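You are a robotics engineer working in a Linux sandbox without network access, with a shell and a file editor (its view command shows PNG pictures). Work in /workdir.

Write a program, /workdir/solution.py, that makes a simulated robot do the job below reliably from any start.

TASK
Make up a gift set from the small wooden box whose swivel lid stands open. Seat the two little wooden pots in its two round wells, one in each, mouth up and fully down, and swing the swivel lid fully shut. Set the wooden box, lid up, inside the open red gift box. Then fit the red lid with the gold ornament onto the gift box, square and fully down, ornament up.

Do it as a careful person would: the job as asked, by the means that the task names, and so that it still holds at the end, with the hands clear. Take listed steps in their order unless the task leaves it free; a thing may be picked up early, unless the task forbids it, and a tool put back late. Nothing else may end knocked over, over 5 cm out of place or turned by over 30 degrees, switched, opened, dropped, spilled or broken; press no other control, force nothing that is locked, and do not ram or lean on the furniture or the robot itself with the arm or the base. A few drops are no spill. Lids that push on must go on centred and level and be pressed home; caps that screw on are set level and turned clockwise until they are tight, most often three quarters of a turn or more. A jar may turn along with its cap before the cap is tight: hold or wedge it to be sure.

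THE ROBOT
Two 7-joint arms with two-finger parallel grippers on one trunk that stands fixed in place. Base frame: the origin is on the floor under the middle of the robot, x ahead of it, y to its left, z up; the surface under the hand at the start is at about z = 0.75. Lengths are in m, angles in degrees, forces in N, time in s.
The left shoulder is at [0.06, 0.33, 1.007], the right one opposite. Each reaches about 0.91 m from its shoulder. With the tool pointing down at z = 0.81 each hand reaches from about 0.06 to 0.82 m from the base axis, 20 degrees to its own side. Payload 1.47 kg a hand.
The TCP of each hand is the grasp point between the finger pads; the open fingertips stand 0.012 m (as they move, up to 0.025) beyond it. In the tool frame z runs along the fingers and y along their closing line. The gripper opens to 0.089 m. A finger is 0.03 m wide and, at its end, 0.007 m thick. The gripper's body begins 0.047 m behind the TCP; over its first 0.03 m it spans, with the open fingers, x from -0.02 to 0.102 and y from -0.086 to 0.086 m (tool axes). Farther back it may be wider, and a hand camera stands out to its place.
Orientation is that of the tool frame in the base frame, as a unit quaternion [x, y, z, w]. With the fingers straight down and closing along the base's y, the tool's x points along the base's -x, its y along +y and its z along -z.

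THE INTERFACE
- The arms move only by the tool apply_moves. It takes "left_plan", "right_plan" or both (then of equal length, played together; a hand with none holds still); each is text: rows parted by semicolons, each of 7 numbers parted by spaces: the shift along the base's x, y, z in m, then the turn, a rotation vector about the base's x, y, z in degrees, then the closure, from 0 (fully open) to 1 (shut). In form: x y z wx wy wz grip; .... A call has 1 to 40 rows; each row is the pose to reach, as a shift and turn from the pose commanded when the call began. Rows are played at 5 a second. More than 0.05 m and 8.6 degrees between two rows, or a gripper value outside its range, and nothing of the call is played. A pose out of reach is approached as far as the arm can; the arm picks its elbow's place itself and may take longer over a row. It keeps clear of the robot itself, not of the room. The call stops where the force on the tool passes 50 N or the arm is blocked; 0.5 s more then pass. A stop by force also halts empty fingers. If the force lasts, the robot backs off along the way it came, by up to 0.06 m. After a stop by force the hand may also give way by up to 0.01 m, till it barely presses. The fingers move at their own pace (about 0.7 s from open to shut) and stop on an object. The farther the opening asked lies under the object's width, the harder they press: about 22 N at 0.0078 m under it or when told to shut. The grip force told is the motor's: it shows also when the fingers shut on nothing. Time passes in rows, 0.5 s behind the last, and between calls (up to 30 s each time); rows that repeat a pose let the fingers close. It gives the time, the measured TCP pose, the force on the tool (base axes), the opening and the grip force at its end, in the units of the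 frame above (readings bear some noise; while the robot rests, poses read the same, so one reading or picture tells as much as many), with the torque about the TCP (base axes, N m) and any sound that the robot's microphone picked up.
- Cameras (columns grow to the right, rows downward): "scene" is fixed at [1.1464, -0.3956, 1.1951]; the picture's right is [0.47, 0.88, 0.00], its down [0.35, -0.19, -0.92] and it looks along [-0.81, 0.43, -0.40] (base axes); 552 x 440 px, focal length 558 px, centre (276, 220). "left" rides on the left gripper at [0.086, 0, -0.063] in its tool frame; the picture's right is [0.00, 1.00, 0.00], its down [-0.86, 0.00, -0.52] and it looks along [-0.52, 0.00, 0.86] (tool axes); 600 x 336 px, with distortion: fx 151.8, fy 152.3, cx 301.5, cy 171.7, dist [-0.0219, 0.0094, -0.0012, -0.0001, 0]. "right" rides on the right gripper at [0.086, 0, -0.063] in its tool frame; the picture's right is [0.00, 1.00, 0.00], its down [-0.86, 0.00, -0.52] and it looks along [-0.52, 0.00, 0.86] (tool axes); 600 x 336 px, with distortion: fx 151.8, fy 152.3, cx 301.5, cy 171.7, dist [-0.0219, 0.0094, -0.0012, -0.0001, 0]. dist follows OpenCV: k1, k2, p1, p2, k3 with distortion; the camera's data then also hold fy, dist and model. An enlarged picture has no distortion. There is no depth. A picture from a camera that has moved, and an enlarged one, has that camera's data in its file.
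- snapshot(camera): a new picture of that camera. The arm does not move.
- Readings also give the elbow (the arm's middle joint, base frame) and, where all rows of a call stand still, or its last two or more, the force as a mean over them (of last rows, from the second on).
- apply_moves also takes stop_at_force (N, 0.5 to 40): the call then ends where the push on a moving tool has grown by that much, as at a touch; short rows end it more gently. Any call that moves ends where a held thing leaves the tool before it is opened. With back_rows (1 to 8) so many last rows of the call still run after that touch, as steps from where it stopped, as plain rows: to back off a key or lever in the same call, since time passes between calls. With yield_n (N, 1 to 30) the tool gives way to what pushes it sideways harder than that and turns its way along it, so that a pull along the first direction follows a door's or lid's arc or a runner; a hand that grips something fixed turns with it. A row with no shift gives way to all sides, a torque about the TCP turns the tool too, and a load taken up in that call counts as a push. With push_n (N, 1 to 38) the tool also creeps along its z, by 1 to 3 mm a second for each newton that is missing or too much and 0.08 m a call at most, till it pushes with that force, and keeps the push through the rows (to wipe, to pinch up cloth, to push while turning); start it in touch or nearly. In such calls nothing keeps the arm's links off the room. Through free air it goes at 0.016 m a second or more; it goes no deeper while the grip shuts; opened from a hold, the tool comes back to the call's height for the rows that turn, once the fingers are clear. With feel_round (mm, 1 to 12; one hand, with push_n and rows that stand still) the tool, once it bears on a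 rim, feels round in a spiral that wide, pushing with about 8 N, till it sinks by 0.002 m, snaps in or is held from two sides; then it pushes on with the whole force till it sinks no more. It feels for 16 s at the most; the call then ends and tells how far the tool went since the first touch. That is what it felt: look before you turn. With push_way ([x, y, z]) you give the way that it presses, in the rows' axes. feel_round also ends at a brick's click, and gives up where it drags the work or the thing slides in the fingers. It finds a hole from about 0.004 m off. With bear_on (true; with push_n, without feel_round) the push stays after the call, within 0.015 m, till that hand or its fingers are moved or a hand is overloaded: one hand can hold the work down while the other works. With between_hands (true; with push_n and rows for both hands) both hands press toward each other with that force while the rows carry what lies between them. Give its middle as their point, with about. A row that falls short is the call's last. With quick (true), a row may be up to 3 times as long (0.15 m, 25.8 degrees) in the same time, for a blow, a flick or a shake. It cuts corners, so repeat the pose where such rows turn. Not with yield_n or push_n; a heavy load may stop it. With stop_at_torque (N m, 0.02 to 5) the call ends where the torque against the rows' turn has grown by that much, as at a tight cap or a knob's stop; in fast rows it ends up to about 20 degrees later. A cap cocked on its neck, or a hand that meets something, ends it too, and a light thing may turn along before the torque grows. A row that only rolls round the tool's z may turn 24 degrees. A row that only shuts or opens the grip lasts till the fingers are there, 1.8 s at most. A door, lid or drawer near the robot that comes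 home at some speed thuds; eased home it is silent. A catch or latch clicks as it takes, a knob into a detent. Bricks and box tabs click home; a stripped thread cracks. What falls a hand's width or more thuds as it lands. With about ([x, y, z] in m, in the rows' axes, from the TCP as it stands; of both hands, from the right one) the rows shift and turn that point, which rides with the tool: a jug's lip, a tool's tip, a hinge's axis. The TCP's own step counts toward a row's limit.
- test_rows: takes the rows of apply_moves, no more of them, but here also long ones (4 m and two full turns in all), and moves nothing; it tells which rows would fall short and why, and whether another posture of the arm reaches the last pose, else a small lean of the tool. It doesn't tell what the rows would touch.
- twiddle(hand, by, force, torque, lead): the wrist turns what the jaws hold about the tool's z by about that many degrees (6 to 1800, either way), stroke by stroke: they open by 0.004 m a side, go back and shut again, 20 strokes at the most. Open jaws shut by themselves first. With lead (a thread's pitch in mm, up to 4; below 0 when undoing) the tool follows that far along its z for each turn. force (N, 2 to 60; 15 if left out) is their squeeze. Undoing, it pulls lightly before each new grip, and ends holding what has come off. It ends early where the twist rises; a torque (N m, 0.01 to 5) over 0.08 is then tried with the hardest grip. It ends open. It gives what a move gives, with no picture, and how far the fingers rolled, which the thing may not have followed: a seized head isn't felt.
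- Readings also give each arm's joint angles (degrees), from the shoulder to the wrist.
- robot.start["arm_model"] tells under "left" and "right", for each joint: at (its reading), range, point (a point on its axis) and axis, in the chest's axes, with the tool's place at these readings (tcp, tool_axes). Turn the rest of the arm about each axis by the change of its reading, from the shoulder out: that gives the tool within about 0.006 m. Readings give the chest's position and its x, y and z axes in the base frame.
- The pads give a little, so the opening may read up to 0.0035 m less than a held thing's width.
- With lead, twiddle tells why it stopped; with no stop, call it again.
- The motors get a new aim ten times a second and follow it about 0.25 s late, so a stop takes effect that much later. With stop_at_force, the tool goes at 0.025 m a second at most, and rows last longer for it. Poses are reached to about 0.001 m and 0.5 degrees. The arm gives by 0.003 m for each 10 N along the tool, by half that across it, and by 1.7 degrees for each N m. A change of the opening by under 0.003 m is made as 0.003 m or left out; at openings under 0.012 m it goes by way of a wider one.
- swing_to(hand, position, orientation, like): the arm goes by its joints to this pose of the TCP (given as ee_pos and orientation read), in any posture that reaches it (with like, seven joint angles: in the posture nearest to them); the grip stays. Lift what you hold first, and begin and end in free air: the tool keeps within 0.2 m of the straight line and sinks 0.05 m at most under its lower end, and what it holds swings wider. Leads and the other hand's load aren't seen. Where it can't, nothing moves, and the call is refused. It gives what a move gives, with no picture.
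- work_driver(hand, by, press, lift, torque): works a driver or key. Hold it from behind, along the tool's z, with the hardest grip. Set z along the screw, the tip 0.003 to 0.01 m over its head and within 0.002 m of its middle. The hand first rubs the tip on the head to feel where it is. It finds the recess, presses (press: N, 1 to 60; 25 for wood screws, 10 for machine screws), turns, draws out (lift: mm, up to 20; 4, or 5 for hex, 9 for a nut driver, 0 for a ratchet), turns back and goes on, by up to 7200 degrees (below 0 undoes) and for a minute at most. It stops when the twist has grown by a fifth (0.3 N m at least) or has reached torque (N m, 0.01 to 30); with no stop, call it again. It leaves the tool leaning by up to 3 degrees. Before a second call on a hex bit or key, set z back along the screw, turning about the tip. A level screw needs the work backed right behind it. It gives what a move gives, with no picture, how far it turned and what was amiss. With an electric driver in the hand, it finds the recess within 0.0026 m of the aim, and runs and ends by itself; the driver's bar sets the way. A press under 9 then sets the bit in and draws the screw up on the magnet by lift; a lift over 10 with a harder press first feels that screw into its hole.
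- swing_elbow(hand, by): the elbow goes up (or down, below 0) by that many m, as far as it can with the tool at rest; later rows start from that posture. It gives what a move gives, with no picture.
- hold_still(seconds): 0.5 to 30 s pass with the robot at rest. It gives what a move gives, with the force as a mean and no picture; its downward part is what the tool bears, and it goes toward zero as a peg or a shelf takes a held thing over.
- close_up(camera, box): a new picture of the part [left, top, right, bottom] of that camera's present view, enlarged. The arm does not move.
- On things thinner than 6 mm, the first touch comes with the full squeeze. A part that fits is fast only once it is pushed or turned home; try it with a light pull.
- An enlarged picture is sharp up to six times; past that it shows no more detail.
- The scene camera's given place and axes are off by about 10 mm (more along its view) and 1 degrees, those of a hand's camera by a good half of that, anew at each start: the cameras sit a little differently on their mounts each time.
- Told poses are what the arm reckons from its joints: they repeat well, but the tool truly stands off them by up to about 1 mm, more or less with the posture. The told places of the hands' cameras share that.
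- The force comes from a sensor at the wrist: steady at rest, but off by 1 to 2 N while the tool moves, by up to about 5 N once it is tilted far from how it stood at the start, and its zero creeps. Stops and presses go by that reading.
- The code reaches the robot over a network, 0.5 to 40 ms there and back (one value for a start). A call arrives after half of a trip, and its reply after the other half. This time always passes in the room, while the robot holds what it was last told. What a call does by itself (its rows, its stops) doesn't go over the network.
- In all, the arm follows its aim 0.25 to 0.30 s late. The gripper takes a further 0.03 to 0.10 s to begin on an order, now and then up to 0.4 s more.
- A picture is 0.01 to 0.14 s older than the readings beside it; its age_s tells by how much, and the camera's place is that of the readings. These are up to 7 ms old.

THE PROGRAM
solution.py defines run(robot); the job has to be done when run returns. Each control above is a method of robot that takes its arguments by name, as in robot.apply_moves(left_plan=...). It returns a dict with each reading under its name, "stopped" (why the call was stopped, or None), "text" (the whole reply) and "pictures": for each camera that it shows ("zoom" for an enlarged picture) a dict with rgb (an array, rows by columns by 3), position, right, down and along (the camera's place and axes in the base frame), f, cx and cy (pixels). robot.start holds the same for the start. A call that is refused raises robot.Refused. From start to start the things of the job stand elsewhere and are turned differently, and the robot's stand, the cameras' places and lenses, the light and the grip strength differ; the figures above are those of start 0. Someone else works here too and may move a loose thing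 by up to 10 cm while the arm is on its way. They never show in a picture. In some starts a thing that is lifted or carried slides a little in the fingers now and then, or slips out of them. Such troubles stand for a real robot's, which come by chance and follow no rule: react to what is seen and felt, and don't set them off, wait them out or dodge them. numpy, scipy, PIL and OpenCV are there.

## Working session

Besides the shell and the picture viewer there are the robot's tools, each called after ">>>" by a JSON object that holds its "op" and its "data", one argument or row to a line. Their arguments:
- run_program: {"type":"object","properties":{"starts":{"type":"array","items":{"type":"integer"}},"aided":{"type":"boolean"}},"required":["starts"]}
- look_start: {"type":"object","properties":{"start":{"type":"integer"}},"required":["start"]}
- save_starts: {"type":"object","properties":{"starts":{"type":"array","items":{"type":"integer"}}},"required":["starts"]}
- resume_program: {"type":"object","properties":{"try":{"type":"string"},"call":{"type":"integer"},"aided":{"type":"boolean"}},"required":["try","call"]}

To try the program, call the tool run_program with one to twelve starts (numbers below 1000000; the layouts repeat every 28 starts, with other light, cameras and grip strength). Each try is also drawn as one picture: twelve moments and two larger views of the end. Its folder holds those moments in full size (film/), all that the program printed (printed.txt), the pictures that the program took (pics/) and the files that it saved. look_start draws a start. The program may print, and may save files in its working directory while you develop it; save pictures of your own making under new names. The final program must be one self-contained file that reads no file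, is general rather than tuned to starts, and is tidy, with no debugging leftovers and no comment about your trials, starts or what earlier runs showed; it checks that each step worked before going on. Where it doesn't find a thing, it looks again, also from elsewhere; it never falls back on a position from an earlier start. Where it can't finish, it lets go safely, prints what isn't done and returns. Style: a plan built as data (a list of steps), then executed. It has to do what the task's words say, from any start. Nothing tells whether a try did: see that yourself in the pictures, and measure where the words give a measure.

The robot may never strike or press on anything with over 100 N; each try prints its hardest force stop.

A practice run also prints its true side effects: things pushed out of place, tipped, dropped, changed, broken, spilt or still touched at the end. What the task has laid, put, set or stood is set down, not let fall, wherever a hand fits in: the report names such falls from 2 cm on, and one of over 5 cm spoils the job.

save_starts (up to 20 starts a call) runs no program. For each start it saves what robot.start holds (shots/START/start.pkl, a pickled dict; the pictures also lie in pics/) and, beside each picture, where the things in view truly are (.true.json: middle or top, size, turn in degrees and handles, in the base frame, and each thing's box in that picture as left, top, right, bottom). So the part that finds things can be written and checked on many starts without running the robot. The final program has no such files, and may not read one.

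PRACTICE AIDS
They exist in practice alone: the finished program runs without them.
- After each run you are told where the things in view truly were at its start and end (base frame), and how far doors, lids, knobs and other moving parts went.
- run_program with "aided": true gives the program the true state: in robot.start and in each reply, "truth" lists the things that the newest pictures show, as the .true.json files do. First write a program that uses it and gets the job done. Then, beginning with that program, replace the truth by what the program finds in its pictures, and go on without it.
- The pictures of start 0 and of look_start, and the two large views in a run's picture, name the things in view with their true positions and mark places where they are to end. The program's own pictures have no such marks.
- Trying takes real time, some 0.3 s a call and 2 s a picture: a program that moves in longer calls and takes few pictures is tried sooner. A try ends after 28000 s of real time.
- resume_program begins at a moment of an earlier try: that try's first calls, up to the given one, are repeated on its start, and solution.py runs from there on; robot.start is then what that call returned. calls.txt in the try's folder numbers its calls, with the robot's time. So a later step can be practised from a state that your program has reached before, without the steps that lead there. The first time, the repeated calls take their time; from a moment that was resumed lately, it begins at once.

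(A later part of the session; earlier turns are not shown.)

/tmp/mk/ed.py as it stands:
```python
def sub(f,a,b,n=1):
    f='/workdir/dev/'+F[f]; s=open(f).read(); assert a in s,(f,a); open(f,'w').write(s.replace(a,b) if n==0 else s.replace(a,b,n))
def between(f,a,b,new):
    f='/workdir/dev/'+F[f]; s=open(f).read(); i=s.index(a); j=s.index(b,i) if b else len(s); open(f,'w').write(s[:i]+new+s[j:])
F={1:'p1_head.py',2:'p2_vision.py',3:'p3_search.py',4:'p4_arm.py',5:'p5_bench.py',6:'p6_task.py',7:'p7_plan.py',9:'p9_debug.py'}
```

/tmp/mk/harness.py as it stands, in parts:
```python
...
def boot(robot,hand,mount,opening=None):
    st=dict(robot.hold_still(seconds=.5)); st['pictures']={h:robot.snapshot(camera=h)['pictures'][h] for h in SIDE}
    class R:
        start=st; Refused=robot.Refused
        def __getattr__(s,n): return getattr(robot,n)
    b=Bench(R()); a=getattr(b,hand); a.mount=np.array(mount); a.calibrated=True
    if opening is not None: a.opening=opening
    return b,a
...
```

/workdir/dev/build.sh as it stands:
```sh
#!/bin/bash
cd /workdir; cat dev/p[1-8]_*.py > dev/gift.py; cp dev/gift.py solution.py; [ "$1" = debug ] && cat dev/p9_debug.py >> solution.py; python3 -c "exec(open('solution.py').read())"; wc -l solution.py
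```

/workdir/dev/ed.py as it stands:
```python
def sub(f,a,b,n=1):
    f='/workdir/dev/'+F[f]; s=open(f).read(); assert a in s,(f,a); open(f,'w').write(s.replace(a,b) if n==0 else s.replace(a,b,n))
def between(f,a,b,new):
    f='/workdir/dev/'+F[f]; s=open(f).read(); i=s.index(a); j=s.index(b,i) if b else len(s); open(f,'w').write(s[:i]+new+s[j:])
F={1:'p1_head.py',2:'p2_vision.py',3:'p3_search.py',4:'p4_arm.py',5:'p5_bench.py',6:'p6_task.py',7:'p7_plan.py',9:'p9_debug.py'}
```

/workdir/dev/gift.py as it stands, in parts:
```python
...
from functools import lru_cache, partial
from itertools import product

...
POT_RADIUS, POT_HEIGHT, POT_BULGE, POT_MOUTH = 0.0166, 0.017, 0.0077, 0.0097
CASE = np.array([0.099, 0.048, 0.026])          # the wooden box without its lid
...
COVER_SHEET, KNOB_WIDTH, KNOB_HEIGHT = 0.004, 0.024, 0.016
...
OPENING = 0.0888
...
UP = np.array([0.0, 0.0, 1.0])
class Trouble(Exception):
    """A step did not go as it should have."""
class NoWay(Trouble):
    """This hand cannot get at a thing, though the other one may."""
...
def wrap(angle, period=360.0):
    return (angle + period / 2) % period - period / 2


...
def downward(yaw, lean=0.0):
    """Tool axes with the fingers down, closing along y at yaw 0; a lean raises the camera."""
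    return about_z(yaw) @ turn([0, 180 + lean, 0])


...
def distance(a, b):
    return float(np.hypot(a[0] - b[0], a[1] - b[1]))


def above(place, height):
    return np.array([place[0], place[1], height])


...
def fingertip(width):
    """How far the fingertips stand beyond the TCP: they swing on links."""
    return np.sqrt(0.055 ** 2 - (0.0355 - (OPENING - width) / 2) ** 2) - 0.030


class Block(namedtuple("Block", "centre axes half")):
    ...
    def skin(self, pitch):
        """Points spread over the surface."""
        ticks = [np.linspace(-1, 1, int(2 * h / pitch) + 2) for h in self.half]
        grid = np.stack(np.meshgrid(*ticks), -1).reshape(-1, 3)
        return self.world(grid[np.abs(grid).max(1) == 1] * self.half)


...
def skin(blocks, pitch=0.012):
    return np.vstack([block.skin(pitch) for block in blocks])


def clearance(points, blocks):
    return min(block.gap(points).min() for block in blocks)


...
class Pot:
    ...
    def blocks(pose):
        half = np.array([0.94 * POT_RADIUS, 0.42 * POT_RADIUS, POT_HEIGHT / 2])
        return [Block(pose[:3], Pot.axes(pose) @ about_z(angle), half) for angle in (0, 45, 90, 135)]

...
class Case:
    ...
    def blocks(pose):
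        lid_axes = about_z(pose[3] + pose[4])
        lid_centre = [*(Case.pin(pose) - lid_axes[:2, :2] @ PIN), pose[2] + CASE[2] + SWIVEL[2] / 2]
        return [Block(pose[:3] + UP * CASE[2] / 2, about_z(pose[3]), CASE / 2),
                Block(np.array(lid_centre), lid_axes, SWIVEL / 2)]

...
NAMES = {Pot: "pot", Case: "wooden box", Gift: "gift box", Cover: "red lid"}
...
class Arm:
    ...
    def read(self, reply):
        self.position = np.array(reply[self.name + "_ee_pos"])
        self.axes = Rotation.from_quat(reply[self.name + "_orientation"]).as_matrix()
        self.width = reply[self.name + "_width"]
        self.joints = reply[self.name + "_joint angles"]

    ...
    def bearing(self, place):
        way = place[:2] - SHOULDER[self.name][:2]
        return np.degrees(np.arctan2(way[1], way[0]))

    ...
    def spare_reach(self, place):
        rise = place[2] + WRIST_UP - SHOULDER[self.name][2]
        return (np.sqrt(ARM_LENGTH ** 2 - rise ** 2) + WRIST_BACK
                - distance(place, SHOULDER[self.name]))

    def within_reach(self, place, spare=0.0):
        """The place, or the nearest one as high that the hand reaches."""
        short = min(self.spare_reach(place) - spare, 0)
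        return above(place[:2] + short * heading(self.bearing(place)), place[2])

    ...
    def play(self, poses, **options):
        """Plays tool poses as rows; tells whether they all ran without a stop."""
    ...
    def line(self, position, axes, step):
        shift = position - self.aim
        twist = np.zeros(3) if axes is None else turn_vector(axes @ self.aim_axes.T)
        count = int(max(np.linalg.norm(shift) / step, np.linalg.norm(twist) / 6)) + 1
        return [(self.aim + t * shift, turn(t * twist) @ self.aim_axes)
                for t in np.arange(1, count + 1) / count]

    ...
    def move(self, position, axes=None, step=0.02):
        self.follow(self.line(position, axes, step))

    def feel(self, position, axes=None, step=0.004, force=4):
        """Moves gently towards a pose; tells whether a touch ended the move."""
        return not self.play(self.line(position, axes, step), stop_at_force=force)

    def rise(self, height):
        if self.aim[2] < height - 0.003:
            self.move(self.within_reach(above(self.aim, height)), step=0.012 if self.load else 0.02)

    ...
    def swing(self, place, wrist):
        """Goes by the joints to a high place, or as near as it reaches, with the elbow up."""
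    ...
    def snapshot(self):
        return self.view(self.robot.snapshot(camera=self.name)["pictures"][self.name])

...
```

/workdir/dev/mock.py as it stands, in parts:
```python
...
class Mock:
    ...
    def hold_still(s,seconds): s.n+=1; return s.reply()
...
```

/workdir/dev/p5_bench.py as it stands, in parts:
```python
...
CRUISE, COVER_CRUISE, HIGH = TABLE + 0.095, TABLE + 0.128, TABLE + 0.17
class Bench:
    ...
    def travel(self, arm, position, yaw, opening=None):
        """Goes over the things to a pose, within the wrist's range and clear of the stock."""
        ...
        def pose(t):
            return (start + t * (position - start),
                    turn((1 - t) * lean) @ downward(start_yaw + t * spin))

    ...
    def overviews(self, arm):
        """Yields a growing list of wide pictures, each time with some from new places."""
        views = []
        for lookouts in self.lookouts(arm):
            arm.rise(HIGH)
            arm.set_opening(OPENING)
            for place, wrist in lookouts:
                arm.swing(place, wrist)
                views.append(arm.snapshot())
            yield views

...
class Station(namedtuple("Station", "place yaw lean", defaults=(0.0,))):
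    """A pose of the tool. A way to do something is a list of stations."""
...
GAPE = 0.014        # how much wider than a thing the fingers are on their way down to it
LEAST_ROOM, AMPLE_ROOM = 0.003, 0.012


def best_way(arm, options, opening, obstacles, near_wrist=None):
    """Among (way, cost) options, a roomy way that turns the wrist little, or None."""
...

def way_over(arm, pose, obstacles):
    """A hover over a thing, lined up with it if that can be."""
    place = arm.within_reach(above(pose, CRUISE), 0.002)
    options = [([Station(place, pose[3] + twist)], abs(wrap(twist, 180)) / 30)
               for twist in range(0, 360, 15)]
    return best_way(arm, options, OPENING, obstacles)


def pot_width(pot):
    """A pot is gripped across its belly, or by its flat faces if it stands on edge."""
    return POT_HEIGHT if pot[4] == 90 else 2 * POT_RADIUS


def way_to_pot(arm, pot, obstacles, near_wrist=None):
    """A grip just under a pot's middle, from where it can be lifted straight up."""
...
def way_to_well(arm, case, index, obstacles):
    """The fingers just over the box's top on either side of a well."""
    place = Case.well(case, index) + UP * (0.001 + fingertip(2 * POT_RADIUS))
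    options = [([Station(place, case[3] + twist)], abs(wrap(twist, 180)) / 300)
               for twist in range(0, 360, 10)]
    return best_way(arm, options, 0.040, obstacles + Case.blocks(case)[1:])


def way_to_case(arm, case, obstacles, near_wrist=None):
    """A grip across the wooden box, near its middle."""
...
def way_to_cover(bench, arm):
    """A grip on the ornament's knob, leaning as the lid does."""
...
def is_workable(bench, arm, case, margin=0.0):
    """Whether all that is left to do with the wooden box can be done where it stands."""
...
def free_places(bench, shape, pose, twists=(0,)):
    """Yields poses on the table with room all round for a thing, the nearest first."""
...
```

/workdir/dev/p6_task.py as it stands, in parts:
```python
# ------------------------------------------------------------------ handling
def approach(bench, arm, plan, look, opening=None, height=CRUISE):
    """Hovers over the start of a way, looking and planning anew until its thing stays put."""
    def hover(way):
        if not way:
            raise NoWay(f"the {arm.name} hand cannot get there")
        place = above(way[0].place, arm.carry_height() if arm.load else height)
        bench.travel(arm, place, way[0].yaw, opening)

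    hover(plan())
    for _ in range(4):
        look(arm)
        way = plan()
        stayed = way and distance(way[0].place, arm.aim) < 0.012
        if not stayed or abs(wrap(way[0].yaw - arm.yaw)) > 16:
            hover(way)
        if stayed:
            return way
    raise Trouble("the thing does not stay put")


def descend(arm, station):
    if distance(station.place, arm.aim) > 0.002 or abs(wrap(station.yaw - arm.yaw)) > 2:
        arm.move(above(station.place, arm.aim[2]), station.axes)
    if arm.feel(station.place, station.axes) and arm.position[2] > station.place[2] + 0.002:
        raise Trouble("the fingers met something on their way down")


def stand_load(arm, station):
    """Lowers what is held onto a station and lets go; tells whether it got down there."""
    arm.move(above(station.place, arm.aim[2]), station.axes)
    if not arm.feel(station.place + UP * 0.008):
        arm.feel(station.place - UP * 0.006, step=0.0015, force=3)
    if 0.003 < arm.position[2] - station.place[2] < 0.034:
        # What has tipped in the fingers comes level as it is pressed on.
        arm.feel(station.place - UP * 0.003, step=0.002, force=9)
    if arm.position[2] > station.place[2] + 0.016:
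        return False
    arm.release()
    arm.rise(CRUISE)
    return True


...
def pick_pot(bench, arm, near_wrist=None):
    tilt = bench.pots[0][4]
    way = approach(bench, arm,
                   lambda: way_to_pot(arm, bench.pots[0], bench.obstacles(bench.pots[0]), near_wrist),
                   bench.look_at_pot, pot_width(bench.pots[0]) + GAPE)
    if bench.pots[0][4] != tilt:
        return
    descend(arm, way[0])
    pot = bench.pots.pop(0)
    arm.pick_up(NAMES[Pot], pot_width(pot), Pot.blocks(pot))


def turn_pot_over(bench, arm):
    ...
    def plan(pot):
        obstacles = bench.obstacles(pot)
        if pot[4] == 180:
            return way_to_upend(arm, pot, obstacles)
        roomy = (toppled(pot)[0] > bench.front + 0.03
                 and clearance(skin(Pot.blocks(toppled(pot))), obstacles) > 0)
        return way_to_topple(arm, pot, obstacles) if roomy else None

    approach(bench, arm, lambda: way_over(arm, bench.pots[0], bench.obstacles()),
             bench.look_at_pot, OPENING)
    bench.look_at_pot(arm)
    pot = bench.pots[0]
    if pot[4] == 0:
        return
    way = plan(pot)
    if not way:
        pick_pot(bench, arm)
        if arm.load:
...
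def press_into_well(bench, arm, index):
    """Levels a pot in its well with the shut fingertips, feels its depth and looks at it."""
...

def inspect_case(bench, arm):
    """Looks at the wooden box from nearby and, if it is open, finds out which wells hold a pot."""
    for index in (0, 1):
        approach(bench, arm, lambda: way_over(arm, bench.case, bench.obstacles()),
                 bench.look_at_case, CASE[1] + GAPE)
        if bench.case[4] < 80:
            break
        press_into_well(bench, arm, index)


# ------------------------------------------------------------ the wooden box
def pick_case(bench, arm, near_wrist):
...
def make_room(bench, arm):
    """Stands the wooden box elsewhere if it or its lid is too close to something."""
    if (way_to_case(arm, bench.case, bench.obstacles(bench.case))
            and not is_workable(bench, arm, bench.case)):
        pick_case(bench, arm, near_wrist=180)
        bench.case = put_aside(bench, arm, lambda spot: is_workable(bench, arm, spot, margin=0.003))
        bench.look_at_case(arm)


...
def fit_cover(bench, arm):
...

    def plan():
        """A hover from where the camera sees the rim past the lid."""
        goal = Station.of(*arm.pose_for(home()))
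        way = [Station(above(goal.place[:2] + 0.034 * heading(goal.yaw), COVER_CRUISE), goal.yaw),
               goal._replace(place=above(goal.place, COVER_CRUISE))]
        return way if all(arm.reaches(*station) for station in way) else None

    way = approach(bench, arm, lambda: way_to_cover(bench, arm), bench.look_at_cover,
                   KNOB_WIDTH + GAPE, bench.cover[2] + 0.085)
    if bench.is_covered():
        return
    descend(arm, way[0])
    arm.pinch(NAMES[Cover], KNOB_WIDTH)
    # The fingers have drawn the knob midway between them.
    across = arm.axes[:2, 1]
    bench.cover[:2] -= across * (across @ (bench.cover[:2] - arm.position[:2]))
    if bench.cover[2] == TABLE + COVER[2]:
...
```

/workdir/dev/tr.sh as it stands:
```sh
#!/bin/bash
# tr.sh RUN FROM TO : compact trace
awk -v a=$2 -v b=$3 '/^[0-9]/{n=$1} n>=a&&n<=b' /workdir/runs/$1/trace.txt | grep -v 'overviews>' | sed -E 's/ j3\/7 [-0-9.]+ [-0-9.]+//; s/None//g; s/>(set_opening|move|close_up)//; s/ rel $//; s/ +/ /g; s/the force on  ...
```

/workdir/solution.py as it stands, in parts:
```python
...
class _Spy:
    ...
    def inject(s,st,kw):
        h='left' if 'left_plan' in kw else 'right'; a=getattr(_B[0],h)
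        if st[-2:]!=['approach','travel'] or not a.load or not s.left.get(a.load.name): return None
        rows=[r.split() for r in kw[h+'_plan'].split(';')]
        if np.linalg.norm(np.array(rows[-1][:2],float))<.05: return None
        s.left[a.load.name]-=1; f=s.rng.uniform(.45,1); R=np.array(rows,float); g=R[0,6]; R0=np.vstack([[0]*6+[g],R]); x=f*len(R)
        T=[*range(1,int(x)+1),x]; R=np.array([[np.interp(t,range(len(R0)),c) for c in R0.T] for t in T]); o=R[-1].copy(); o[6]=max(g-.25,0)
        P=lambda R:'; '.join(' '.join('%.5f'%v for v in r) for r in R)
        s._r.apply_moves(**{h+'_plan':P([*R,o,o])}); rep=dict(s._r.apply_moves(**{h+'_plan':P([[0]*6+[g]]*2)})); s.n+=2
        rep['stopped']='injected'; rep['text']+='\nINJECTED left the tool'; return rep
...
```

View /workdir/runs/030_start61/film.png

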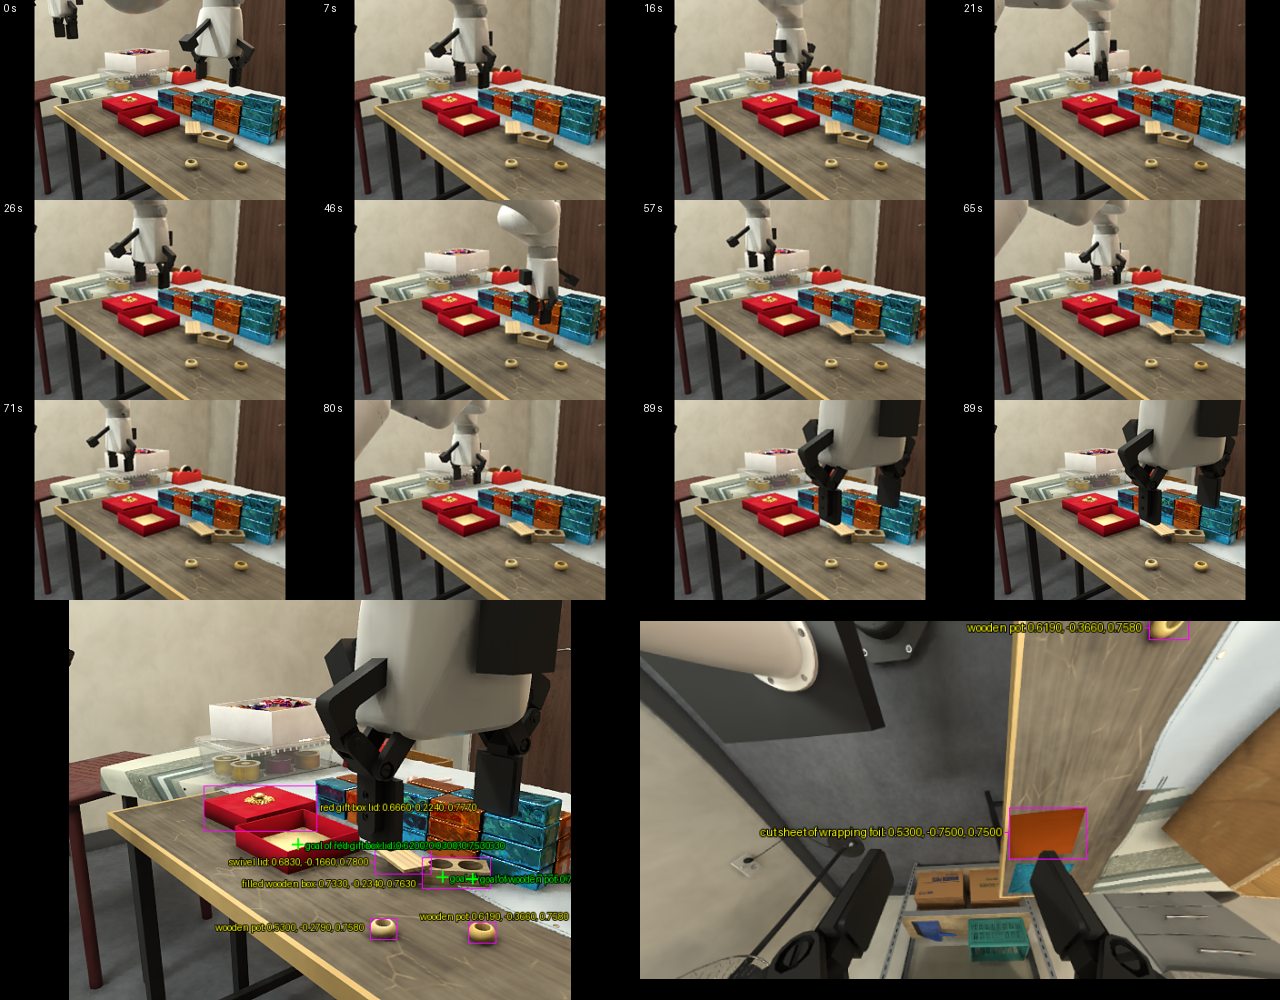

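```bash
cd /workdir && cat dev/harness.py && python3 - <<'E'
import sys; sys.path.insert(0,'dev')
from ed import *
sub(1,'from itertools import product','from itertools import islice, product')
between(5,'def way_over','def pot_width','''def way_over(bench, arm, pose):
    """A hover over a thing or just before it, lined up with it if that can be."""
    place = arm.within_reach(np.array([min(pose[0], bench.back - 0.10), pose[1], CRUISE]), 0.002)
    options = [([Station(place, pose[3] + twist)], abs(wrap(twist, 180)) / 30)
               for twist in range(0, 360, 15)]
    return best_way(arm, options, OPENING, bench.obstacles())


''')
s=open('dev/p5_bench.py').read().rstrip('\n')+'''


def way_to_draw(bench, arm, shape, pose):
    """A press on a thing with the shut fingers, leaning if need be, and a pull into the open."""
    obstacles, body = bench.obstacles(pose), skin(shape.blocks(pose))
    top = above(pose, body[np.linalg.norm(body[:, :2] - pose[:2], axis=1) < 0.012, 2].max())
    grips = [(yaw, 0) for yaw in range(0, 360, 30)]
    if arm.spare_reach(above(pose, CRUISE)) < NEAREST_LEAN:
        grips += product(arm.bearing(pose) + np.arange(150, 211, 15), (40, 58))

    def is_open(spot):
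        path = np.vstack([body + t * (spot - pose)[:3] for t in np.linspace(0.2, 1, 5)])
        return (spot[0] < bench.back - 0.11 and arm.spare_reach(above(spot, COVER_CRUISE)) > 0.03
                and distance(spot, pose) > 0.03 and clearance(path, obstacles) > -0.002
                and clearance(path[-len(body):], obstacles) > 0.025)

    for spot in islice(filter(is_open, free_places(bench, shape, pose)), 12):
        options = []
        for yaw, lean in grips:
            place = top - downward(yaw, lean) @ (-0.015 * bool(lean), 0, fingertip(0))
            options.append(([Station(place + t * (spot - pose)[:3], yaw, lean) for t in (0, 0.5, 1)],
                            lean / 100))
        way = best_way(arm, options, 0.0, obstacles, 180)
        if way:
            return way
    return None

'''
open('dev/p5_bench.py','w').write(s+'\n')
sub(5,'< 0.31','< NEAREST_LEAN')
sub(5,'LEAST_ROOM, AMPLE_ROOM = 0.003, 0.012\n','LEAST_ROOM, AMPLE_ROOM = 0.003, 0.012\nNEAREST_LEAN = 0.31  # with more reach to spare than this, the wrist cannot lean the hand back\n')
sub(6,'def stand_load','''def lean_in(bench, arm, station, opening):
    """Leans the hand as at a station, clear of the stock, and brings it over that station."""
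    arm.rise(HIGH)
    arm.swing(np.array([min(station.place[0], bench.back - 0.13), station.place[1], HIGH]), 180)
    bench.travel(arm, above(arm.aim, CRUISE), station.yaw, opening)
    arm.move(arm.aim, station.axes)
    arm.move(above(station.place, CRUISE), station.axes)


def draw_out(bench, arm, shape, pose):
    """Slides a thing that cannot be gripped where it stands into the open."""
    way = way_to_draw(bench, arm, shape, pose)
    if not way:
        raise NoWay(f"the {arm.name} hand cannot get at the {NAMES[shape]}")
    shift = way[-1].place - way[0].place
    lean_in(bench, arm, way[0], 0.0)
    if not arm.feel(way[0].place - UP * 0.012, step=0.003, force=3):
        raise Trouble(f"the {NAMES[shape]} is not under the fingers")
    arm.play(arm.line(arm.aim + shift, None, 0.006), push_n=3, push_way=[0, 0, -1])
    arm.rise(CRUISE)
    pose[:2] += shift[:2]


def stand_load''')
sub(6,'''def approach(bench, arm, plan, look, opening=None, height=CRUISE):''','''def approach(bench, arm, plan, look, opening=None, height=CRUISE):''')
sub(6,'def descend','''def reach_for(bench, arm, shape, *approach_with):
    """Approaches a thing in order to grip it, drawing it out first if there is no way to it."""
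    try:
        return approach(bench, arm, *approach_with)
    except NoWay:
        draw_out(bench, arm, shape, bench.pots[0] if shape is Pot else
                 bench.case if shape is Case else bench.cover)
        return approach(bench, arm, *approach_with)


def descend''')
sub(6,'''    way = approach(bench, arm,
                   lambda: way_to_pot(arm, bench.pots[0], bench.obstacles(bench.pots[0]), near_wrist),
                   bench.look_at_pot, pot_width(bench.pots[0]) + GAPE)''','''    way = reach_for(bench, arm, Pot,
                    lambda: way_to_pot(arm, bench.pots[0], bench.obstacles(bench.pots[0]), near_wrist),
                    bench.look_at_pot, pot_width(bench.pots[0]) + GAPE)''')
sub(6,'''    way = approach(bench, arm,
                   lambda: way_to_case(arm, bench.case, bench.obstacles(bench.case), near_wrist),
                   bench.look_at_case, CASE[1] + GAPE)''','''    way = reach_for(bench, arm, Case,
                    lambda: way_to_case(arm, bench.case, bench.obstacles(bench.case), near_wrist),
                    bench.look_at_case, CASE[1] + GAPE)''')
sub(6,'''    way = approach(bench, arm, lambda: way_to_cover(bench, arm), bench.look_at_cover,
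                   KNOB_WIDTH + GAPE, bench.cover[2] + 0.085)''','''    way = reach_for(bench, arm, Cover, lambda: way_to_cover(bench, arm), bench.look_at_cover,
                    KNOB_WIDTH + GAPE, bench.cover[2] + 0.085)''')
sub(6,'''    approach(bench, arm, lambda: way_over(arm, bench.pots[0], bench.obstacles()),
             bench.look_at_pot, OPENING)''','''    approach(bench, arm, lambda: way_over(bench, arm, bench.pots[0]), bench.look_at_pot, OPENING)''')
sub(6,'''    arm.rise(HIGH)
    arm.swing(above(way[0].place, HIGH), 180)
    bench.travel(arm, above(way[0].place, CRUISE), way[0].yaw, 2 * POT_RADIUS + GAPE)
    arm.move(way[0].place + UP * 0.05, way[0].axes)
''','''    lean_in(bench, arm, way[0], 2 * POT_RADIUS + GAPE)
''')
between(6,'def inspect_case','# ------------------------------------------------------------ the wooden box','''def inspect_case(bench, arm):
    """Looks at the wooden box from nearby and, if it is open, finds out which wells hold a pot."""
    approach(bench, arm, lambda: way_over(bench, arm, bench.case), bench.look_at_case, CASE[1] + GAPE)
    for index in (0, 1):
        way = way_to_well(arm, bench.case, index, bench.obstacles(bench.case))
        if way and bench.case[4] > 80:
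            bench.travel(arm, above(way[0].place, CRUISE), way[0].yaw)
            press_into_well(bench, arm, index)


''')
sub(6,'''    if (way_to_case(arm, bench.case, bench.obstacles(bench.case))
            and not is_workable(bench, arm, bench.case)):
''','''    now, without_pots = (way_to_case(arm, bench.case, bench.obstacles(bench.case, *pots))
                         for pots in ([], bench.pots))
    if (now or not without_pots) and not is_workable(bench, arm, bench.case):
''')
E
dev/build.sh debug; tail -c 300 dev/p5_bench.py | cat -A | tail -5; grep -n "def \|KIND\|kind" dev/mock.py | head -60
```

```text
import pickle
LOG=[]
def boot(robot,hand,mount,opening=None):
    st=dict(robot.hold_still(seconds=.5)); st['pictures']={h:robot.snapshot(camera=h)['pictures'][h] for h in SIDE}
    class R:
        start=st; Refused=robot.Refused
        def __getattr__(s,n): return getattr(robot,n)
    b=Bench(R()); a=getattr(b,hand); a.mount=np.array(mount); a.calibrated=True
    if opening is not None: a.opening=opening
    return b,a
def true(robot,cam,name,near):
    return min((t for t in robot.snapshot(camera=cam)['truth'] if t['name']==name and 'centre' in t),key=lambda t:distance(t['centre'],near))
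1838 solution.py
        if way:$
            return way$
    return None$
$
$
8:def layout(n):
21:    def __init__(s,n,events=(),verbose=False):
28:    def note(s,t):
30:    def walls(s):
32:    def knob(s):
34:    def things(s):
37:    def pose(s,k): return s.pots[k] if k in(0,1) else getattr(s,k)
38:    def inside(s,k): return [i for i in(0,1) if k in('case','gift') and Case.blocks(s.case)[0].gap(s.pots[i][:3])<0 and (k=='case' or abs(s.case[2]-.754)<1e-4)]+(['case'] if k=='gift' and abs(s.case[2]-.754)<1e-4 else [])
39:    def shift(s,k,d,dy=0,c=None):
43:    def support(s,k):
53:    def bottom(s,k):
57:    def settle(s,k):
60:    def displace(s,k,r):
65:    def reply(s,stopped=None):
71:    def step(s,h,p,R,guard):
111:    def fingers(s,h,w):
127:    def apply_moves(s,left_plan=None,right_plan=None,stop_at_force=None,**kw):
138:    def test_rows(s,**kw): return {'text':'all rows are reached'}
139:    def hold_still(s,seconds): s.n+=1; return s.reply()
140:    def swing_to(s,hand,position,orientation,like):
144:    def render(s,h,f,fy,cx,cy,W,Ht):
149:        def near(c,r): q=c-e; return np.flatnonzero((q@q-(D@q)**2<r*r))
150:        def box(b,col,hole=False):
168:    def snapshot(s,camera):
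170:    def close_up(s,camera,box):
173:    def ok(s):
175:def events(n,kind):
177:    for k in kind.split('+'):
188:def one(a,verbose=False):
189:    n,kind=a
190:    try: m=Mock(n,events(n,kind),verbose)
200:    return f"{n} ok" if m.ok() and not bad and (kind!='none' or not msg) else f"\n{n} {'ok' if m.ok() else 'FAIL'} {m.notes[:4]} {list(dict.fromkeys(msg))}\n"
202:    kind=sys.argv[1]; N=range(int(sys.argv[2]),int(sys.argv[3])) if len(sys.argv)>3 else None
203:    if N is None: print(one((int(sys.argv[2]),kind),True))
206:        R=Pool().map(one,[(n,kind) for n in N],1); print(kind,sum(r.endswith(' ok') for r in R),'clean of',len(R),''.join(r for r in R if not r.endswith(' ok')).replace('\n\n','\n'))
```

```bash
cd /workdir && python3 - <<'E'
import sys; sys.path.insert(0,'dev')
from ed import *
sub(9,'_B=[]\n','''_B=[]
DRAW=0
if DRAW:
    _rf=reach_for; _done=set()
    def reach_for(bench,arm,shape,*a):
        pose=bench.pots[0] if shape is Pot else bench.case if shape is Case else bench.cover
        k=(shape,len(bench.seated))
        if k not in _done and pose[0]>bench.front+(.22 if shape is Cover else .16) and k!=(Case,0):
            _done.add(k); b=bench.back
            if shape is not Cover: bench.back=max(skin(shape.blocks(pose))[:,0].max()+.002,pose[0]+.025)
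            w=way_to_draw(bench,arm,shape,pose); print('forced draw',NAMES[shape],w and (w[0].lean,np.round(w[-1].place-w[0].place,3)))
            try:
                if w: draw_out(bench,arm,shape,pose)
            finally: bench.back=b
        return _rf(bench,arm,shape,*a)
''')
sub(9,"if st[-2:]!=['approach','travel']","if st[-2:]!=['approach','travel']")
E
dev/build.sh debug; sed -i 's/^DRAW=0/DRAW=1/' solution.py; sed -n 56,64p dev/mock.py; sed -n 71,137p dev/mock.py; sed -n 175,188p dev/mock.py; cd dev; python3 mock.py none 5 | tail -1
```

```text
1852 solution.py
        return p[2]-(COVER[2] if k=='cover' else 0)
    def settle(s,k):
        if k in(0,1): s.pots[k][4]=0 if s.pots[k][4]<70 else 90 if s.pots[k][4]<110 else 180
        d=s.support(k)-s.bottom(k); s.shift(k,UP*d); return -d
    def displace(s,k,r):
        for _ in range(200):
            d=np.array([*heading(s.rng.uniform(0,360))*s.rng.uniform(.3,1)*r,0]); dy=s.rng.uniform(-20,20); s.shift(k,d,dy); T=s.things()
            if s.pose(k)[0]>s.front+(.02 if k in(0,1) else .05) and clearance(skin(T[k]),[b for j in T if j!=k and j not in s.inside(k) for b in T[j]]+(Gift.blocks(s.gift) if k!='gift' else []))>.002 and not (k=='gift' and any(s.support(j)==.754 and s.bottom(j)<.752 for j in(0,1,'case'))): return
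            s.shift(k,-d,-dy)
    def step(s,h,p,R,guard):
        H=s.H[h]; k=H['held']; dR=R@H['R'].T; dy=wrap(yaw_of(R)-yaw_of(H['R'])); old=H['p']; d=p-old
        wr=p-R[:,2]*.15; 
        if np.hypot(max(distance(wr,SHOULDER[h])-.076,0),wr[2]+.097-1.007)>.655: s.note('out of reach'); return 'short'
        if k=='lid': s.case[4]=max(s.case[4]+dy,0)
        elif k in(0,1):
            q=s.pots[k]; a=dR@Pot.axes(q)[:,2]; q[:3]=p+dR@(q[:3]-old); q[3:]=np.degrees([np.arctan2(a[1],a[0]),np.arccos(np.clip(a[2],-1,1))])
        elif k is not None: q=s.pose(k); s.shift(k,p+dR@(q[:3]-old)-q[:3],dy)
        H['p'],H['R']=p,R
        if abs(s.reply()[h+'_joint angles'][6])>176: s.note('WRIST LIMIT')
        for j in list(s.events):
            if j[0]=='move' and j[1]!=k and distance(p,s.pose(j[1]))<.05 and p[2]<s.events[j]: del s.events[j]; s.displace(j[1],.1); s.note(f'moved {j[1]}')
            if j[0]=='slip' and j[1]==k:
                H['run']+=np.linalg.norm(d)
                if H['run']>s.events[j][0]:
                    e=s.events.pop(j); H['held']=None; H['w']-=.01
                    if k in(0,1): s.pots[k][3:]=s.rng.uniform(0,360),e[1]
                    if len(e)>2: q=s.pose(k); s.shift(k,np.array([*e[2](s)[:2],q[2]])-q[:3]); s.settle(k)
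                    else: s.shift(k,UP*(.75-s.bottom(k))); s.displace(k,.08)
                    s.note(f'slipped {k}'); return 'left'
        if k not in(None,'lid') and s.bottom(k)<s.support(k)-2e-4 and d[2]<1e-5:
            if not guard or s.bottom(k)<s.support(k)-.003: s.note(f'LOAD {k} RAMMED')
            if guard: return 'force'
        if p[2]<.93:
            pts=p+hand_skin(round(H['w'],3))@R.T
            if pts[:,2].min()<.75:
                s.note('TABLE'); 
                if guard and d[2]<0: return 'force'
            for j,bl in s.things().items():
                if j==k or (k=='lid' and j in('case',0,1)): continue
                q=pts
                if j=='case': q=pts[np.min([np.linalg.norm(pts[:,:2]-Case.well(s.case,i)[:2],axis=1) for i in(0,1)],0)>.019]
                if clearance(q,bl)<-2e-4:
                    if j in(0,1) and s.pots[j][4]==90 and abs(d[2])<1e-4:
                        s.pots[j][4]=0 if d[:2]@heading(s.pots[j][3])<0 else 180
                        if j not in s.inside('case'): s.pots[j][:2]+=unit(d[:2])*.017
                        s.settle(j); s.note('toppled'); continue
                    if not(j in s.inside('case') and H['w']<.01): s.note(f'HIT {j}')
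                    if guard and d[2]<1e-5: return 'force'
                if k not in(None,'lid') and abs(d[2])<.3*np.linalg.norm(d) and j not in s.inside(k) and (k,j)!=('cover','gift') and (k,j) not in((0,'case'),(1,'case')) and not(k=='cover' and j in s.inside('gift')) and clearance(skin(s.things()[k],.02),bl)<-5e-4: s.note(f'LOAD HIT {j}')
    def fingers(s,h,w):
        H=s.H[h]; k=H['held']
        if k is not None:
            if w>H['w']:
                H['held']=None; H['w']=w
                if k!='lid' and s.settle(k)>.024: s.note(f'DROPPED {k}')
            return
        if w<H['w']:
            b,l=Case.blocks(s.case); kn=s.knob()
            for k,c,wd,ln,top in [(i,s.pots[i][:3],.033,.015,0) for i in(0,1) if i not in s.inside('case')]+[('case',b.centre,.048,.05,.013),('lid',l.centre,.048,.05,.003),('cover',kn.centre,.024,.012,.006)]:
                q=(c-H['p'])@H['R']
                if abs(q[0])<ln and abs(q[1])<H['w']/2-wd/2+.001 and -.02<q[2]<fingertip(wd)+top and w<wd<H['w']:
                    H['held'],H['w'],H['run']=k,wd,0
                    if k!='lid': s.shift(k,-H['R'][:,1]*q[1])
                    return
        H['w']=w
    def apply_moves(s,left_plan=None,right_plan=None,stop_at_force=None,**kw):
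        s.n+=1; h='left' if left_plan else 'right'; H=s.H[h]; p0,R0=H['p'],H['R']; rows=np.array([r.split() for r in (left_plan or right_plan).split(';')],float)
        assert len(rows)<=40 and rows[:,6].min()>=0 and rows[:,6].max()<=1,'bad rows'
        for r in rows:
            p,R=p0+r[:3],turn(r[3:6])@R0; a,A=H['p'],H['R']; tv=turn_vector(R@A.T)
            assert np.linalg.norm(p-a)<.05 and np.linalg.norm(tv)<8.6,'row too long'
            s.fingers(h,(1-r[6])*OPENING); m=int(np.linalg.norm(p-a)/(.001 if stop_at_force else .01))+1
            for t in np.arange(1,m+1)/m:
                why=s.step(h,a+t*(p-a),turn(t*tv)@A,stop_at_force)
                if why: return s.reply(None if why=='short' else why)
        return s.reply()
def events(n,kind):
    r=np.random.default_rng(n+999); K=[0,1,'case','gift','cover']; E={}
    for k in kind.split('+'):
        if k=='move': E['move',K[r.integers(5)]]=r.choice([.9,.86,.835])
        if k.startswith('move:'): E['move',k[5:] if k[5:] in K else int(k[5:])]=r.choice([.89,.86,.835])
        if k=='slip': E['slip',[0,1,'case','cover'][r.integers(4)]]=(r.uniform(.04,.15),0)
        if k in('side','flip'): E['slip',int(r.integers(2))]=(r.uniform(.04,.1),90 if k=='side' else 180)
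        if k.startswith('ingift'): d=r.uniform(-.058,.058,2); E['slip',0]=(.06,int(k[6:] or 0),lambda s:s.gift[:2]+d)
        if k.startswith('onlid'): E['slip',0]=(.06,int(k[5:] or 0),lambda s:Case.blocks(s.case)[1].centre)
        if k=='inwell': E['slip',0]=(.06,90,lambda s:max((Case.well(s.case,i) for i in(0,1)),key=lambda w:distance(w,s.pots[1])))
        if k=='caseingift': E['slip','case']=(.2,0,lambda s:s.gift)
        if k=='coveronrim': E['slip','cover']=(.1,0,lambda s:s.gift+.01)
    return E
def one(a,verbose=False):
5 ok
```

>>> {"op": "run_program", "data": {
  "starts": [61,58,62],
  "aided": true
}}

```text
start 61: the program ran to its end; ended at 283 s after 176 calls; force stops 0; side effects: none; picture: runs/031_start61/film.png
truly, at the start (base frame, m): wooden pot middle [0.53, -0.279, 0.758], turned 114.0 degrees; pin end well top [0.677, -0.206, 0.752], turned -74.0 degrees; wooden pot middle [0.619, -0.366, 0.758], turned -7.0 degrees; free end well top [0.689, -0.25, 0.752], turned -74.0 degrees; swivel lid middle [0.669, -0.145, 0.78], turned to 120.0 degrees (shut 0.0, open 135.0); filled wooden box middle [0.683, -0.228, 0.763], turned -74.0 degrees; red gift box top [0.62, 0.03, 0.753], turned 90.0 degrees; red gift box lid middle [0.666, 0.224, 0.777], turned -178.0 degrees; wrapped parcel middle [0.816, -0.288, 0.868], turned 93.0 degrees; wrapped parcel middle [0.815, -0.288, 0.834], turned 93.0 degrees; wrapped parcel middle [0.813, -0.288, 0.801], turned 92.0 degrees; wrapped parcel middle [0.809, -0.184, 0.834], turned 92.0 degrees; wrapped parcel middle [0.811, -0.288, 0.767], turned 93.0 degrees; wrapped parcel middle [0.809, -0.183, 0.801], turned 91.0 degrees; wrapped parcel middle [0.87, -0.284, 0.834], turned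 92.0 degrees; wrapped parcel middle [0.807, -0.184, 0.767], turned 92.0 degrees
truly, at the end (base frame, m): pin end well top [0.598, 0.031, 0.756], turned 0.0 degrees; free end well top [0.644, 0.032, 0.756], turned 0.0 degrees; swivel lid middle [0.621, 0.032, 0.784], turned to 0.0 degrees (shut 0.0, open 135.0); filled wooden box middle [0.621, 0.032, 0.767], turned 0.0 degrees; red gift box top [0.622, 0.029, 0.753], turned 90.0 degrees; red gift box lid middle [0.622, 0.029, 0.783], turned 90.0 degrees; cut sheet of wrapping foil middle [0.53, -0.75, 0.75], its own corners [[0.624, -0.825, 0.751], [0.616, -0.665, 0.751], [0.436, -0.675, 0.75], [0.444, -0.835, 0.75]], 100% lying open
truly, parts that move: swivel lid turns from 0 (shut) to 135 (open) degrees: 120 at the start, -0 to 120.3 on the way, 0 at the end; swivel lid turns from 0 (shut) to 135 (open) degrees: 120 at the start, 120 to 120 on the way, 120 at the end; swivel lid turns from 0 (shut) to 135 (open) degrees: 0 at the start, 0 to 0 on the way, 0 at the end
forced draw pot (58, array([-0.1,  0. ,  0. ]))
forced draw wooden box (58, array([-0.06,  0.  ,  0.  ]))
forced draw red lid (0, array([-0.04,  0.  ,  0.  ]))
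The gift set is made up.
cpu 23

start 58: the program ran to its end; ended at 453 s after 258 calls; force stops 0; side effects: none; picture: runs/031_start58/film.png
truly, at the start (base frame, m): wooden pot middle [0.499, -0.38, 0.758], turned -105.0 degrees; pin end well top [0.618, -0.225, 0.752], turned 55.0 degrees; wooden pot middle [0.655, -0.33, 0.758], turned 6.0 degrees; free end well top [0.644, -0.188, 0.752], turned 55.0 degrees; swivel lid middle [0.574, -0.269, 0.78], turned to 120.0 degrees (shut 0.0, open 135.0); filled wooden box middle [0.631, -0.207, 0.763], turned 55.0 degrees; red gift box top [0.62, 0.03, 0.753], turned 90.0 degrees; red gift box lid middle [0.538, 0.288, 0.777], turned -174.0 degrees; red gift box middle [0.62, 0.03, 0.77], turned 90.0 degrees; wrapped parcel middle [0.81, 0.035, 0.801], turned 91.0 degrees; wrapped parcel middle [0.813, 0.142, 0.801], turned 89.0 degrees; wrapped parcel middle [0.806, -0.081, 0.834], turned 92.0 degrees; wrapped parcel middle [0.811, 0.14, 0.767], turned 89.0 degrees; wrapped parcel middle [0.81, 0.033, 0.767], turned 90.0 degrees; wrapped parcel middle [0.806, -0.08, 0.801], turned 92.0 degrees; wrapped parcel middle [0.804, -0.079, 0.767], turned 93.0 degrees
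truly, at the end (base frame, m): pin end well top [0.62, 0.008, 0.756], turned 90.0 degrees; free end well top [0.62, 0.054, 0.756], turned 90.0 degrees; swivel lid middle [0.62, 0.031, 0.784], turned to 0.0 degrees (shut 0.0, open 135.0); filled wooden box middle [0.62, 0.031, 0.767], turned 90.0 degrees; red gift box top [0.62, 0.03, 0.753], turned 90.0 degrees; red gift box lid middle [0.62, 0.03, 0.783], turned 90.0 degrees; cut sheet of wrapping foil middle [0.53, -0.75, 0.75], its own corners [[0.624, -0.825, 0.751], [0.616, -0.665, 0.751], [0.436, -0.675, 0.75], [0.445, -0.834, 0.75]], 100% lying open
truly, parts that move: swivel lid turns from 0 (shut) to 135 (open) degrees: 120 at the start, -0 to 120 on the way, 0 at the end; swivel lid turns from 0 (shut) to 135 (open) degrees: 120 at the start, 120 to 120 on the way, 120 at the end; swivel lid turns from 0 (shut) to 135 (open) degrees: 0 at the start, 0 to 0 on the way, 0 at the end; swivel lid turns from 0 (shut) to 135 (open) degrees: 50.6 at the start, 50.6 to 50.6 on the way, 50.6 at the end; swivel lid turns from 0 (shut) to 135 (open) degrees: 11.1 at the start, 11.1 to 11.1 on the way, 11.1 at the end
forced draw pot (58, array([-0.1 , -0.02,  0.  ]))
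forced draw wooden box (58, array([-0.06,  0.  ,  0.  ]))
set the wooden box in the gift box: the right hand cannot get there
set the wooden box in the gift box: the left hand cannot get there
set the wooden box in the gift box: the fingers met something on their way down
set the wooden box in the gift box: the fingers met something on their way down
set the wooden box in the gift box: the fingers met something on their way down
The gift set is made up.
cpu 70

start 62: the program ran to its end; ended at 276 s after 174 calls; force stops 0; side effects: none; picture: runs/031_start62/film.png
truly, at the start (base frame, m): wooden pot middle [0.538, -0.164, 0.758], turned 0.0 degrees; pin end well top [0.673, -0.187, 0.752], turned 133.0 degrees; wooden pot middle [0.611, -0.322, 0.758], turned 13.0 degrees; free end well top [0.642, -0.153, 0.752], turned 133.0 degrees; swivel lid middle [0.707, -0.238, 0.78], turned to 120.0 degrees (shut 0.0, open 135.0); filled wooden box middle [0.657, -0.17, 0.763], turned 133.0 degrees; red gift box top [0.67, 0.08, 0.753], turned 90.0 degrees; red gift box lid middle [0.56, 0.307, 0.777], turned 161.0 degrees; red gift box middle [0.67, 0.08, 0.77], turned 90.0 degrees; wrapped parcel middle [0.86, 0.085, 0.801], turned 91.0 degrees; wrapped parcel middle [0.856, -0.031, 0.834], turned 92.0 degrees; wrapped parcel middle [0.863, 0.192, 0.801], turned 89.0 degrees; wrapped parcel middle [0.86, 0.083, 0.767], turned 90.0 degrees; wrapped parcel middle [0.855, -0.03, 0.801], turned 92.0 degrees; wrapped parcel middle [0.861, 0.19, 0.767], turned 89.0 degrees
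truly, at the end (base frame, m): pin end well top [0.673, 0.069, 0.756], turned 180.0 degrees; free end well top [0.628, 0.069, 0.756], turned 180.0 degrees; swivel lid middle [0.651, 0.069, 0.784], turned to 0.0 degrees (shut 0.0, open 135.0); filled wooden box middle [0.651, 0.069, 0.767], turned 180.0 degrees; red gift box top [0.67, 0.08, 0.753], turned 90.0 degrees; red gift box lid middle [0.669, 0.08, 0.783], turned 90.0 degrees; cut sheet of wrapping foil middle [0.58, -0.7, 0.75], its own corners [[0.674, -0.775, 0.751], [0.666, -0.615, 0.751], [0.486, -0.625, 0.75], [0.495, -0.784, 0.75]], 100% lying open
truly, parts that move: swivel lid turns from 0 (shut) to 135 (open) degrees: 120 at the start, -0 to 120.4 on the way, 0 at the end; swivel lid turns from 0 (shut) to 135 (open) degrees: 120 at the start, 120 to 120 on the way, 120 at the end; swivel lid turns from 0 (shut) to 135 (open) degrees: 0 at the start, 0 to 0 on the way, 0 at the end; swivel lid turns from 0 (shut) to 135 (open) degrees: -0 at the start, -0 to -0 on the way, -0 at the end
seat a pot in the other well: the fingers did not close on the pot
forced draw wooden box (58, array([-0.06,  0.  ,  0.  ]))
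The gift set is made up.
cpu 32
```

```bash
cd /workdir && for s in 61 58 62; do echo == $s; dev/tr.sh 031_start$s 1 999 | grep -v lean_in | sed -E 's/(seat_pot|pack_case|pick_case|pick_pot|make_room|reach_for|approach|fit_cover)>//g' | awk '/draw_out>feel/{c=9} c-->0' | grep -v 'travel\|rise' | cut -c1-190; done
```

```text
== 61
64 108.0 draw_out>feel [0.6096, -0.3635, 0.7863] yaw 176.6 w 0.0 stopped in row 22 (right hand): FORCE
65 112.0 draw_out [0.5089, -0.3638, 0.7829] yaw 176.6 w 0.0
69 close_up look_at_pot
 T wooden pot (0.613, -0.366, 0.758) -3.0 0 
 fit Pot [ 0.5219 -0.3636 0.7585] [0. 0.] 0.00 0 d [0. 0. 0.] 
 fit Pot [ 0.5219 -0.3636 0.7585] [ 0. 180.] 0.00 0 d [0. 0. 0.] 
103 175.7 draw_out>feel [0.6512, -0.231, 0.808] yaw -170.4 w 0.0 stopped in row 15 (right hand): FORCE
104 178.3 draw_out [0.5903, -0.2312, 0.8079] yaw -170.3 w 0.0
108 close_up look_at_case
 T wooden pot (0.614, -0.214, 0.761) 123.0 0 
 T wooden pot (0.644, -0.247, 0.761) -11.0 0 
 T swivel lid (0.63, -0.231, 0.78) 0.1
150 245.8 draw_out>feel [0.6653, 0.2246, 0.828] yaw 120.3 w 0.0 stopped in row 8 (left hand): FORCE
151 247.8 draw_out [0.6245, 0.225, 0.8254] yaw 120.3 w 0.0
155 close_up look_at_cover>look_at_red
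 T red gift box lid (0.643, 0.224, 0.777) -176.0 0 
 fit Cover [0.6254 0.2229 0.7883] [3.7 0. 0. ] 0.64 63.0 d [ 0.1 -1.9 0. ] 
 fit Cover [0.6432 0.2241 0.7883] [3.7 0. 0. ] 1.00 100.0 d [17.9 -0.7 0. ] 
== 58
48 77.9 draw_out>feel [0.649, -0.3324, 0.7864] yaw -149.8 w 0.0 stopped in row 22 (right hand): FORCE
49 81.9 draw_out [0.5495, -0.3524, 0.7818] yaw -149.7 w 0.0
53 close_up look_at_pot
 T wooden pot (0.623, -0.336, 0.758) -1.0 0 
 fit Pot [ 0.5601 -0.3461 0.7585] [0. 0.] 0.00 0 d [0. 0. 0.] 
 fit Pot [ 0.5601 -0.3461 0.7585] [ 0. 180.] 0.00 0 d [0. 0. 0.] 
87 143.5 draw_out>feel [0.6222, -0.2106, 0.8087] yaw -167.9 w 0.0 stopped in row 15 (right hand): FORCE
88 146.1 draw_out [0.5615, -0.2098, 0.8067] yaw -167.9 w 0.0
92 close_up look_at_case
 T wooden pot (0.649, -0.19, 0.761) -30.0 0 
 T swivel lid (0.594, -0.214, 0.78) 49.6
 fit Case [ 0.5723 -0.2073 0.75 ] [49.8 -0.4] 0.07 8.0 d [-2.1 -0.1 0. ] 
99 164.7 draw_out>feel [0.6351, -0.2066, 0.7999] yaw 179.9 w 0.0 stopped in row 17 (right hand): FORCE
100 166.6 draw_out [0.596, -0.2066, 0.8001] yaw 179.9 w 0.0
 T wooden pot (0.579, -0.224, 0.761) -93.0 0 
 T wooden pot (0.611, -0.191, 0.761) -31.0 0 
 T swivel lid (0.554, -0.213, 0.78) 50.6
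 T filled wooden box (0.596, -0.208, 0.763) 48.0 0 
110 183.7 survey_wooden_things>swing [0.62, 0.0302, 0.92] yaw 7.7 w 0.089
111 close_up survey_wooden_things
144 242.7 draw_out>feel [0.5951, -0.2056, 0.8119] yaw 134.9 w 0.0 stopped in row 14 (left hand): FORCE
145 246.2 draw_out [0.5349, -0.1454, 0.7975] yaw 134.8 w 0.0
148 close_up look_at_case
 T wooden pot (0.581, -0.223, 0.761) -97.0 0 
 T wooden pot (0.614, -0.192, 0.761) -36.0 0 
 T swivel lid (0.591, -0.207, 0.78) 11.1
 T filled wooden box (0.6, -0.21, 0.763) 44.0 0 
== 62
110 182.1 draw_out>feel [0.6476, -0.1701, 0.8083] yaw -164.9 w 0.0 stopped in row 15 (right hand): FORCE
111 184.7 draw_out [0.5879, -0.1703, 0.8071] yaw -164.9 w 0.0
115 close_up look_at_case
 T wooden pot (0.651, -0.183, 0.761) -14.0 0 
 T wooden pot (0.624, -0.146, 0.761) 28.0 0 
 T swivel lid (0.637, -0.167, 0.78) 5.2
```

```bash
cd /workdir && cat dev/gift.py dev/harness.py > solution.py && cat >> solution.py <<'E'
def run(robot):
    st=robot.hold_still(seconds=.5); h='left' if st['left_width']<.01 else 'right'
    b,a=boot(robot,h,[0]*6,0.0)
    def T():
        return [(t['name'][-10:],t['centre'],t.get('yaw'),t.get('tilt'),t.get('now')) for t in robot.snapshot(camera=h)['truth'] if 'centre' in t and distance(t['centre'],a.position)<.09 and t['name'] in ('filled wooden box','swivel lid','red gift box lid')+(('wooden pot',) if a.position[2]<.795 else ())]
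    print(a.position,st[h+'_force'],T())
    for N in (6,10,16):
        a.play([(a.aim,a.aim_axes)]*3+a.line(a.aim+(-.02,0,0),None,.004),push_n=N,push_way=[0,0,-1]); print(N,a.position,robot.hold_still(seconds=.5)[h+'_force'],T())
    a.rise(CRUISE)
E
```

```text
(no output)
```

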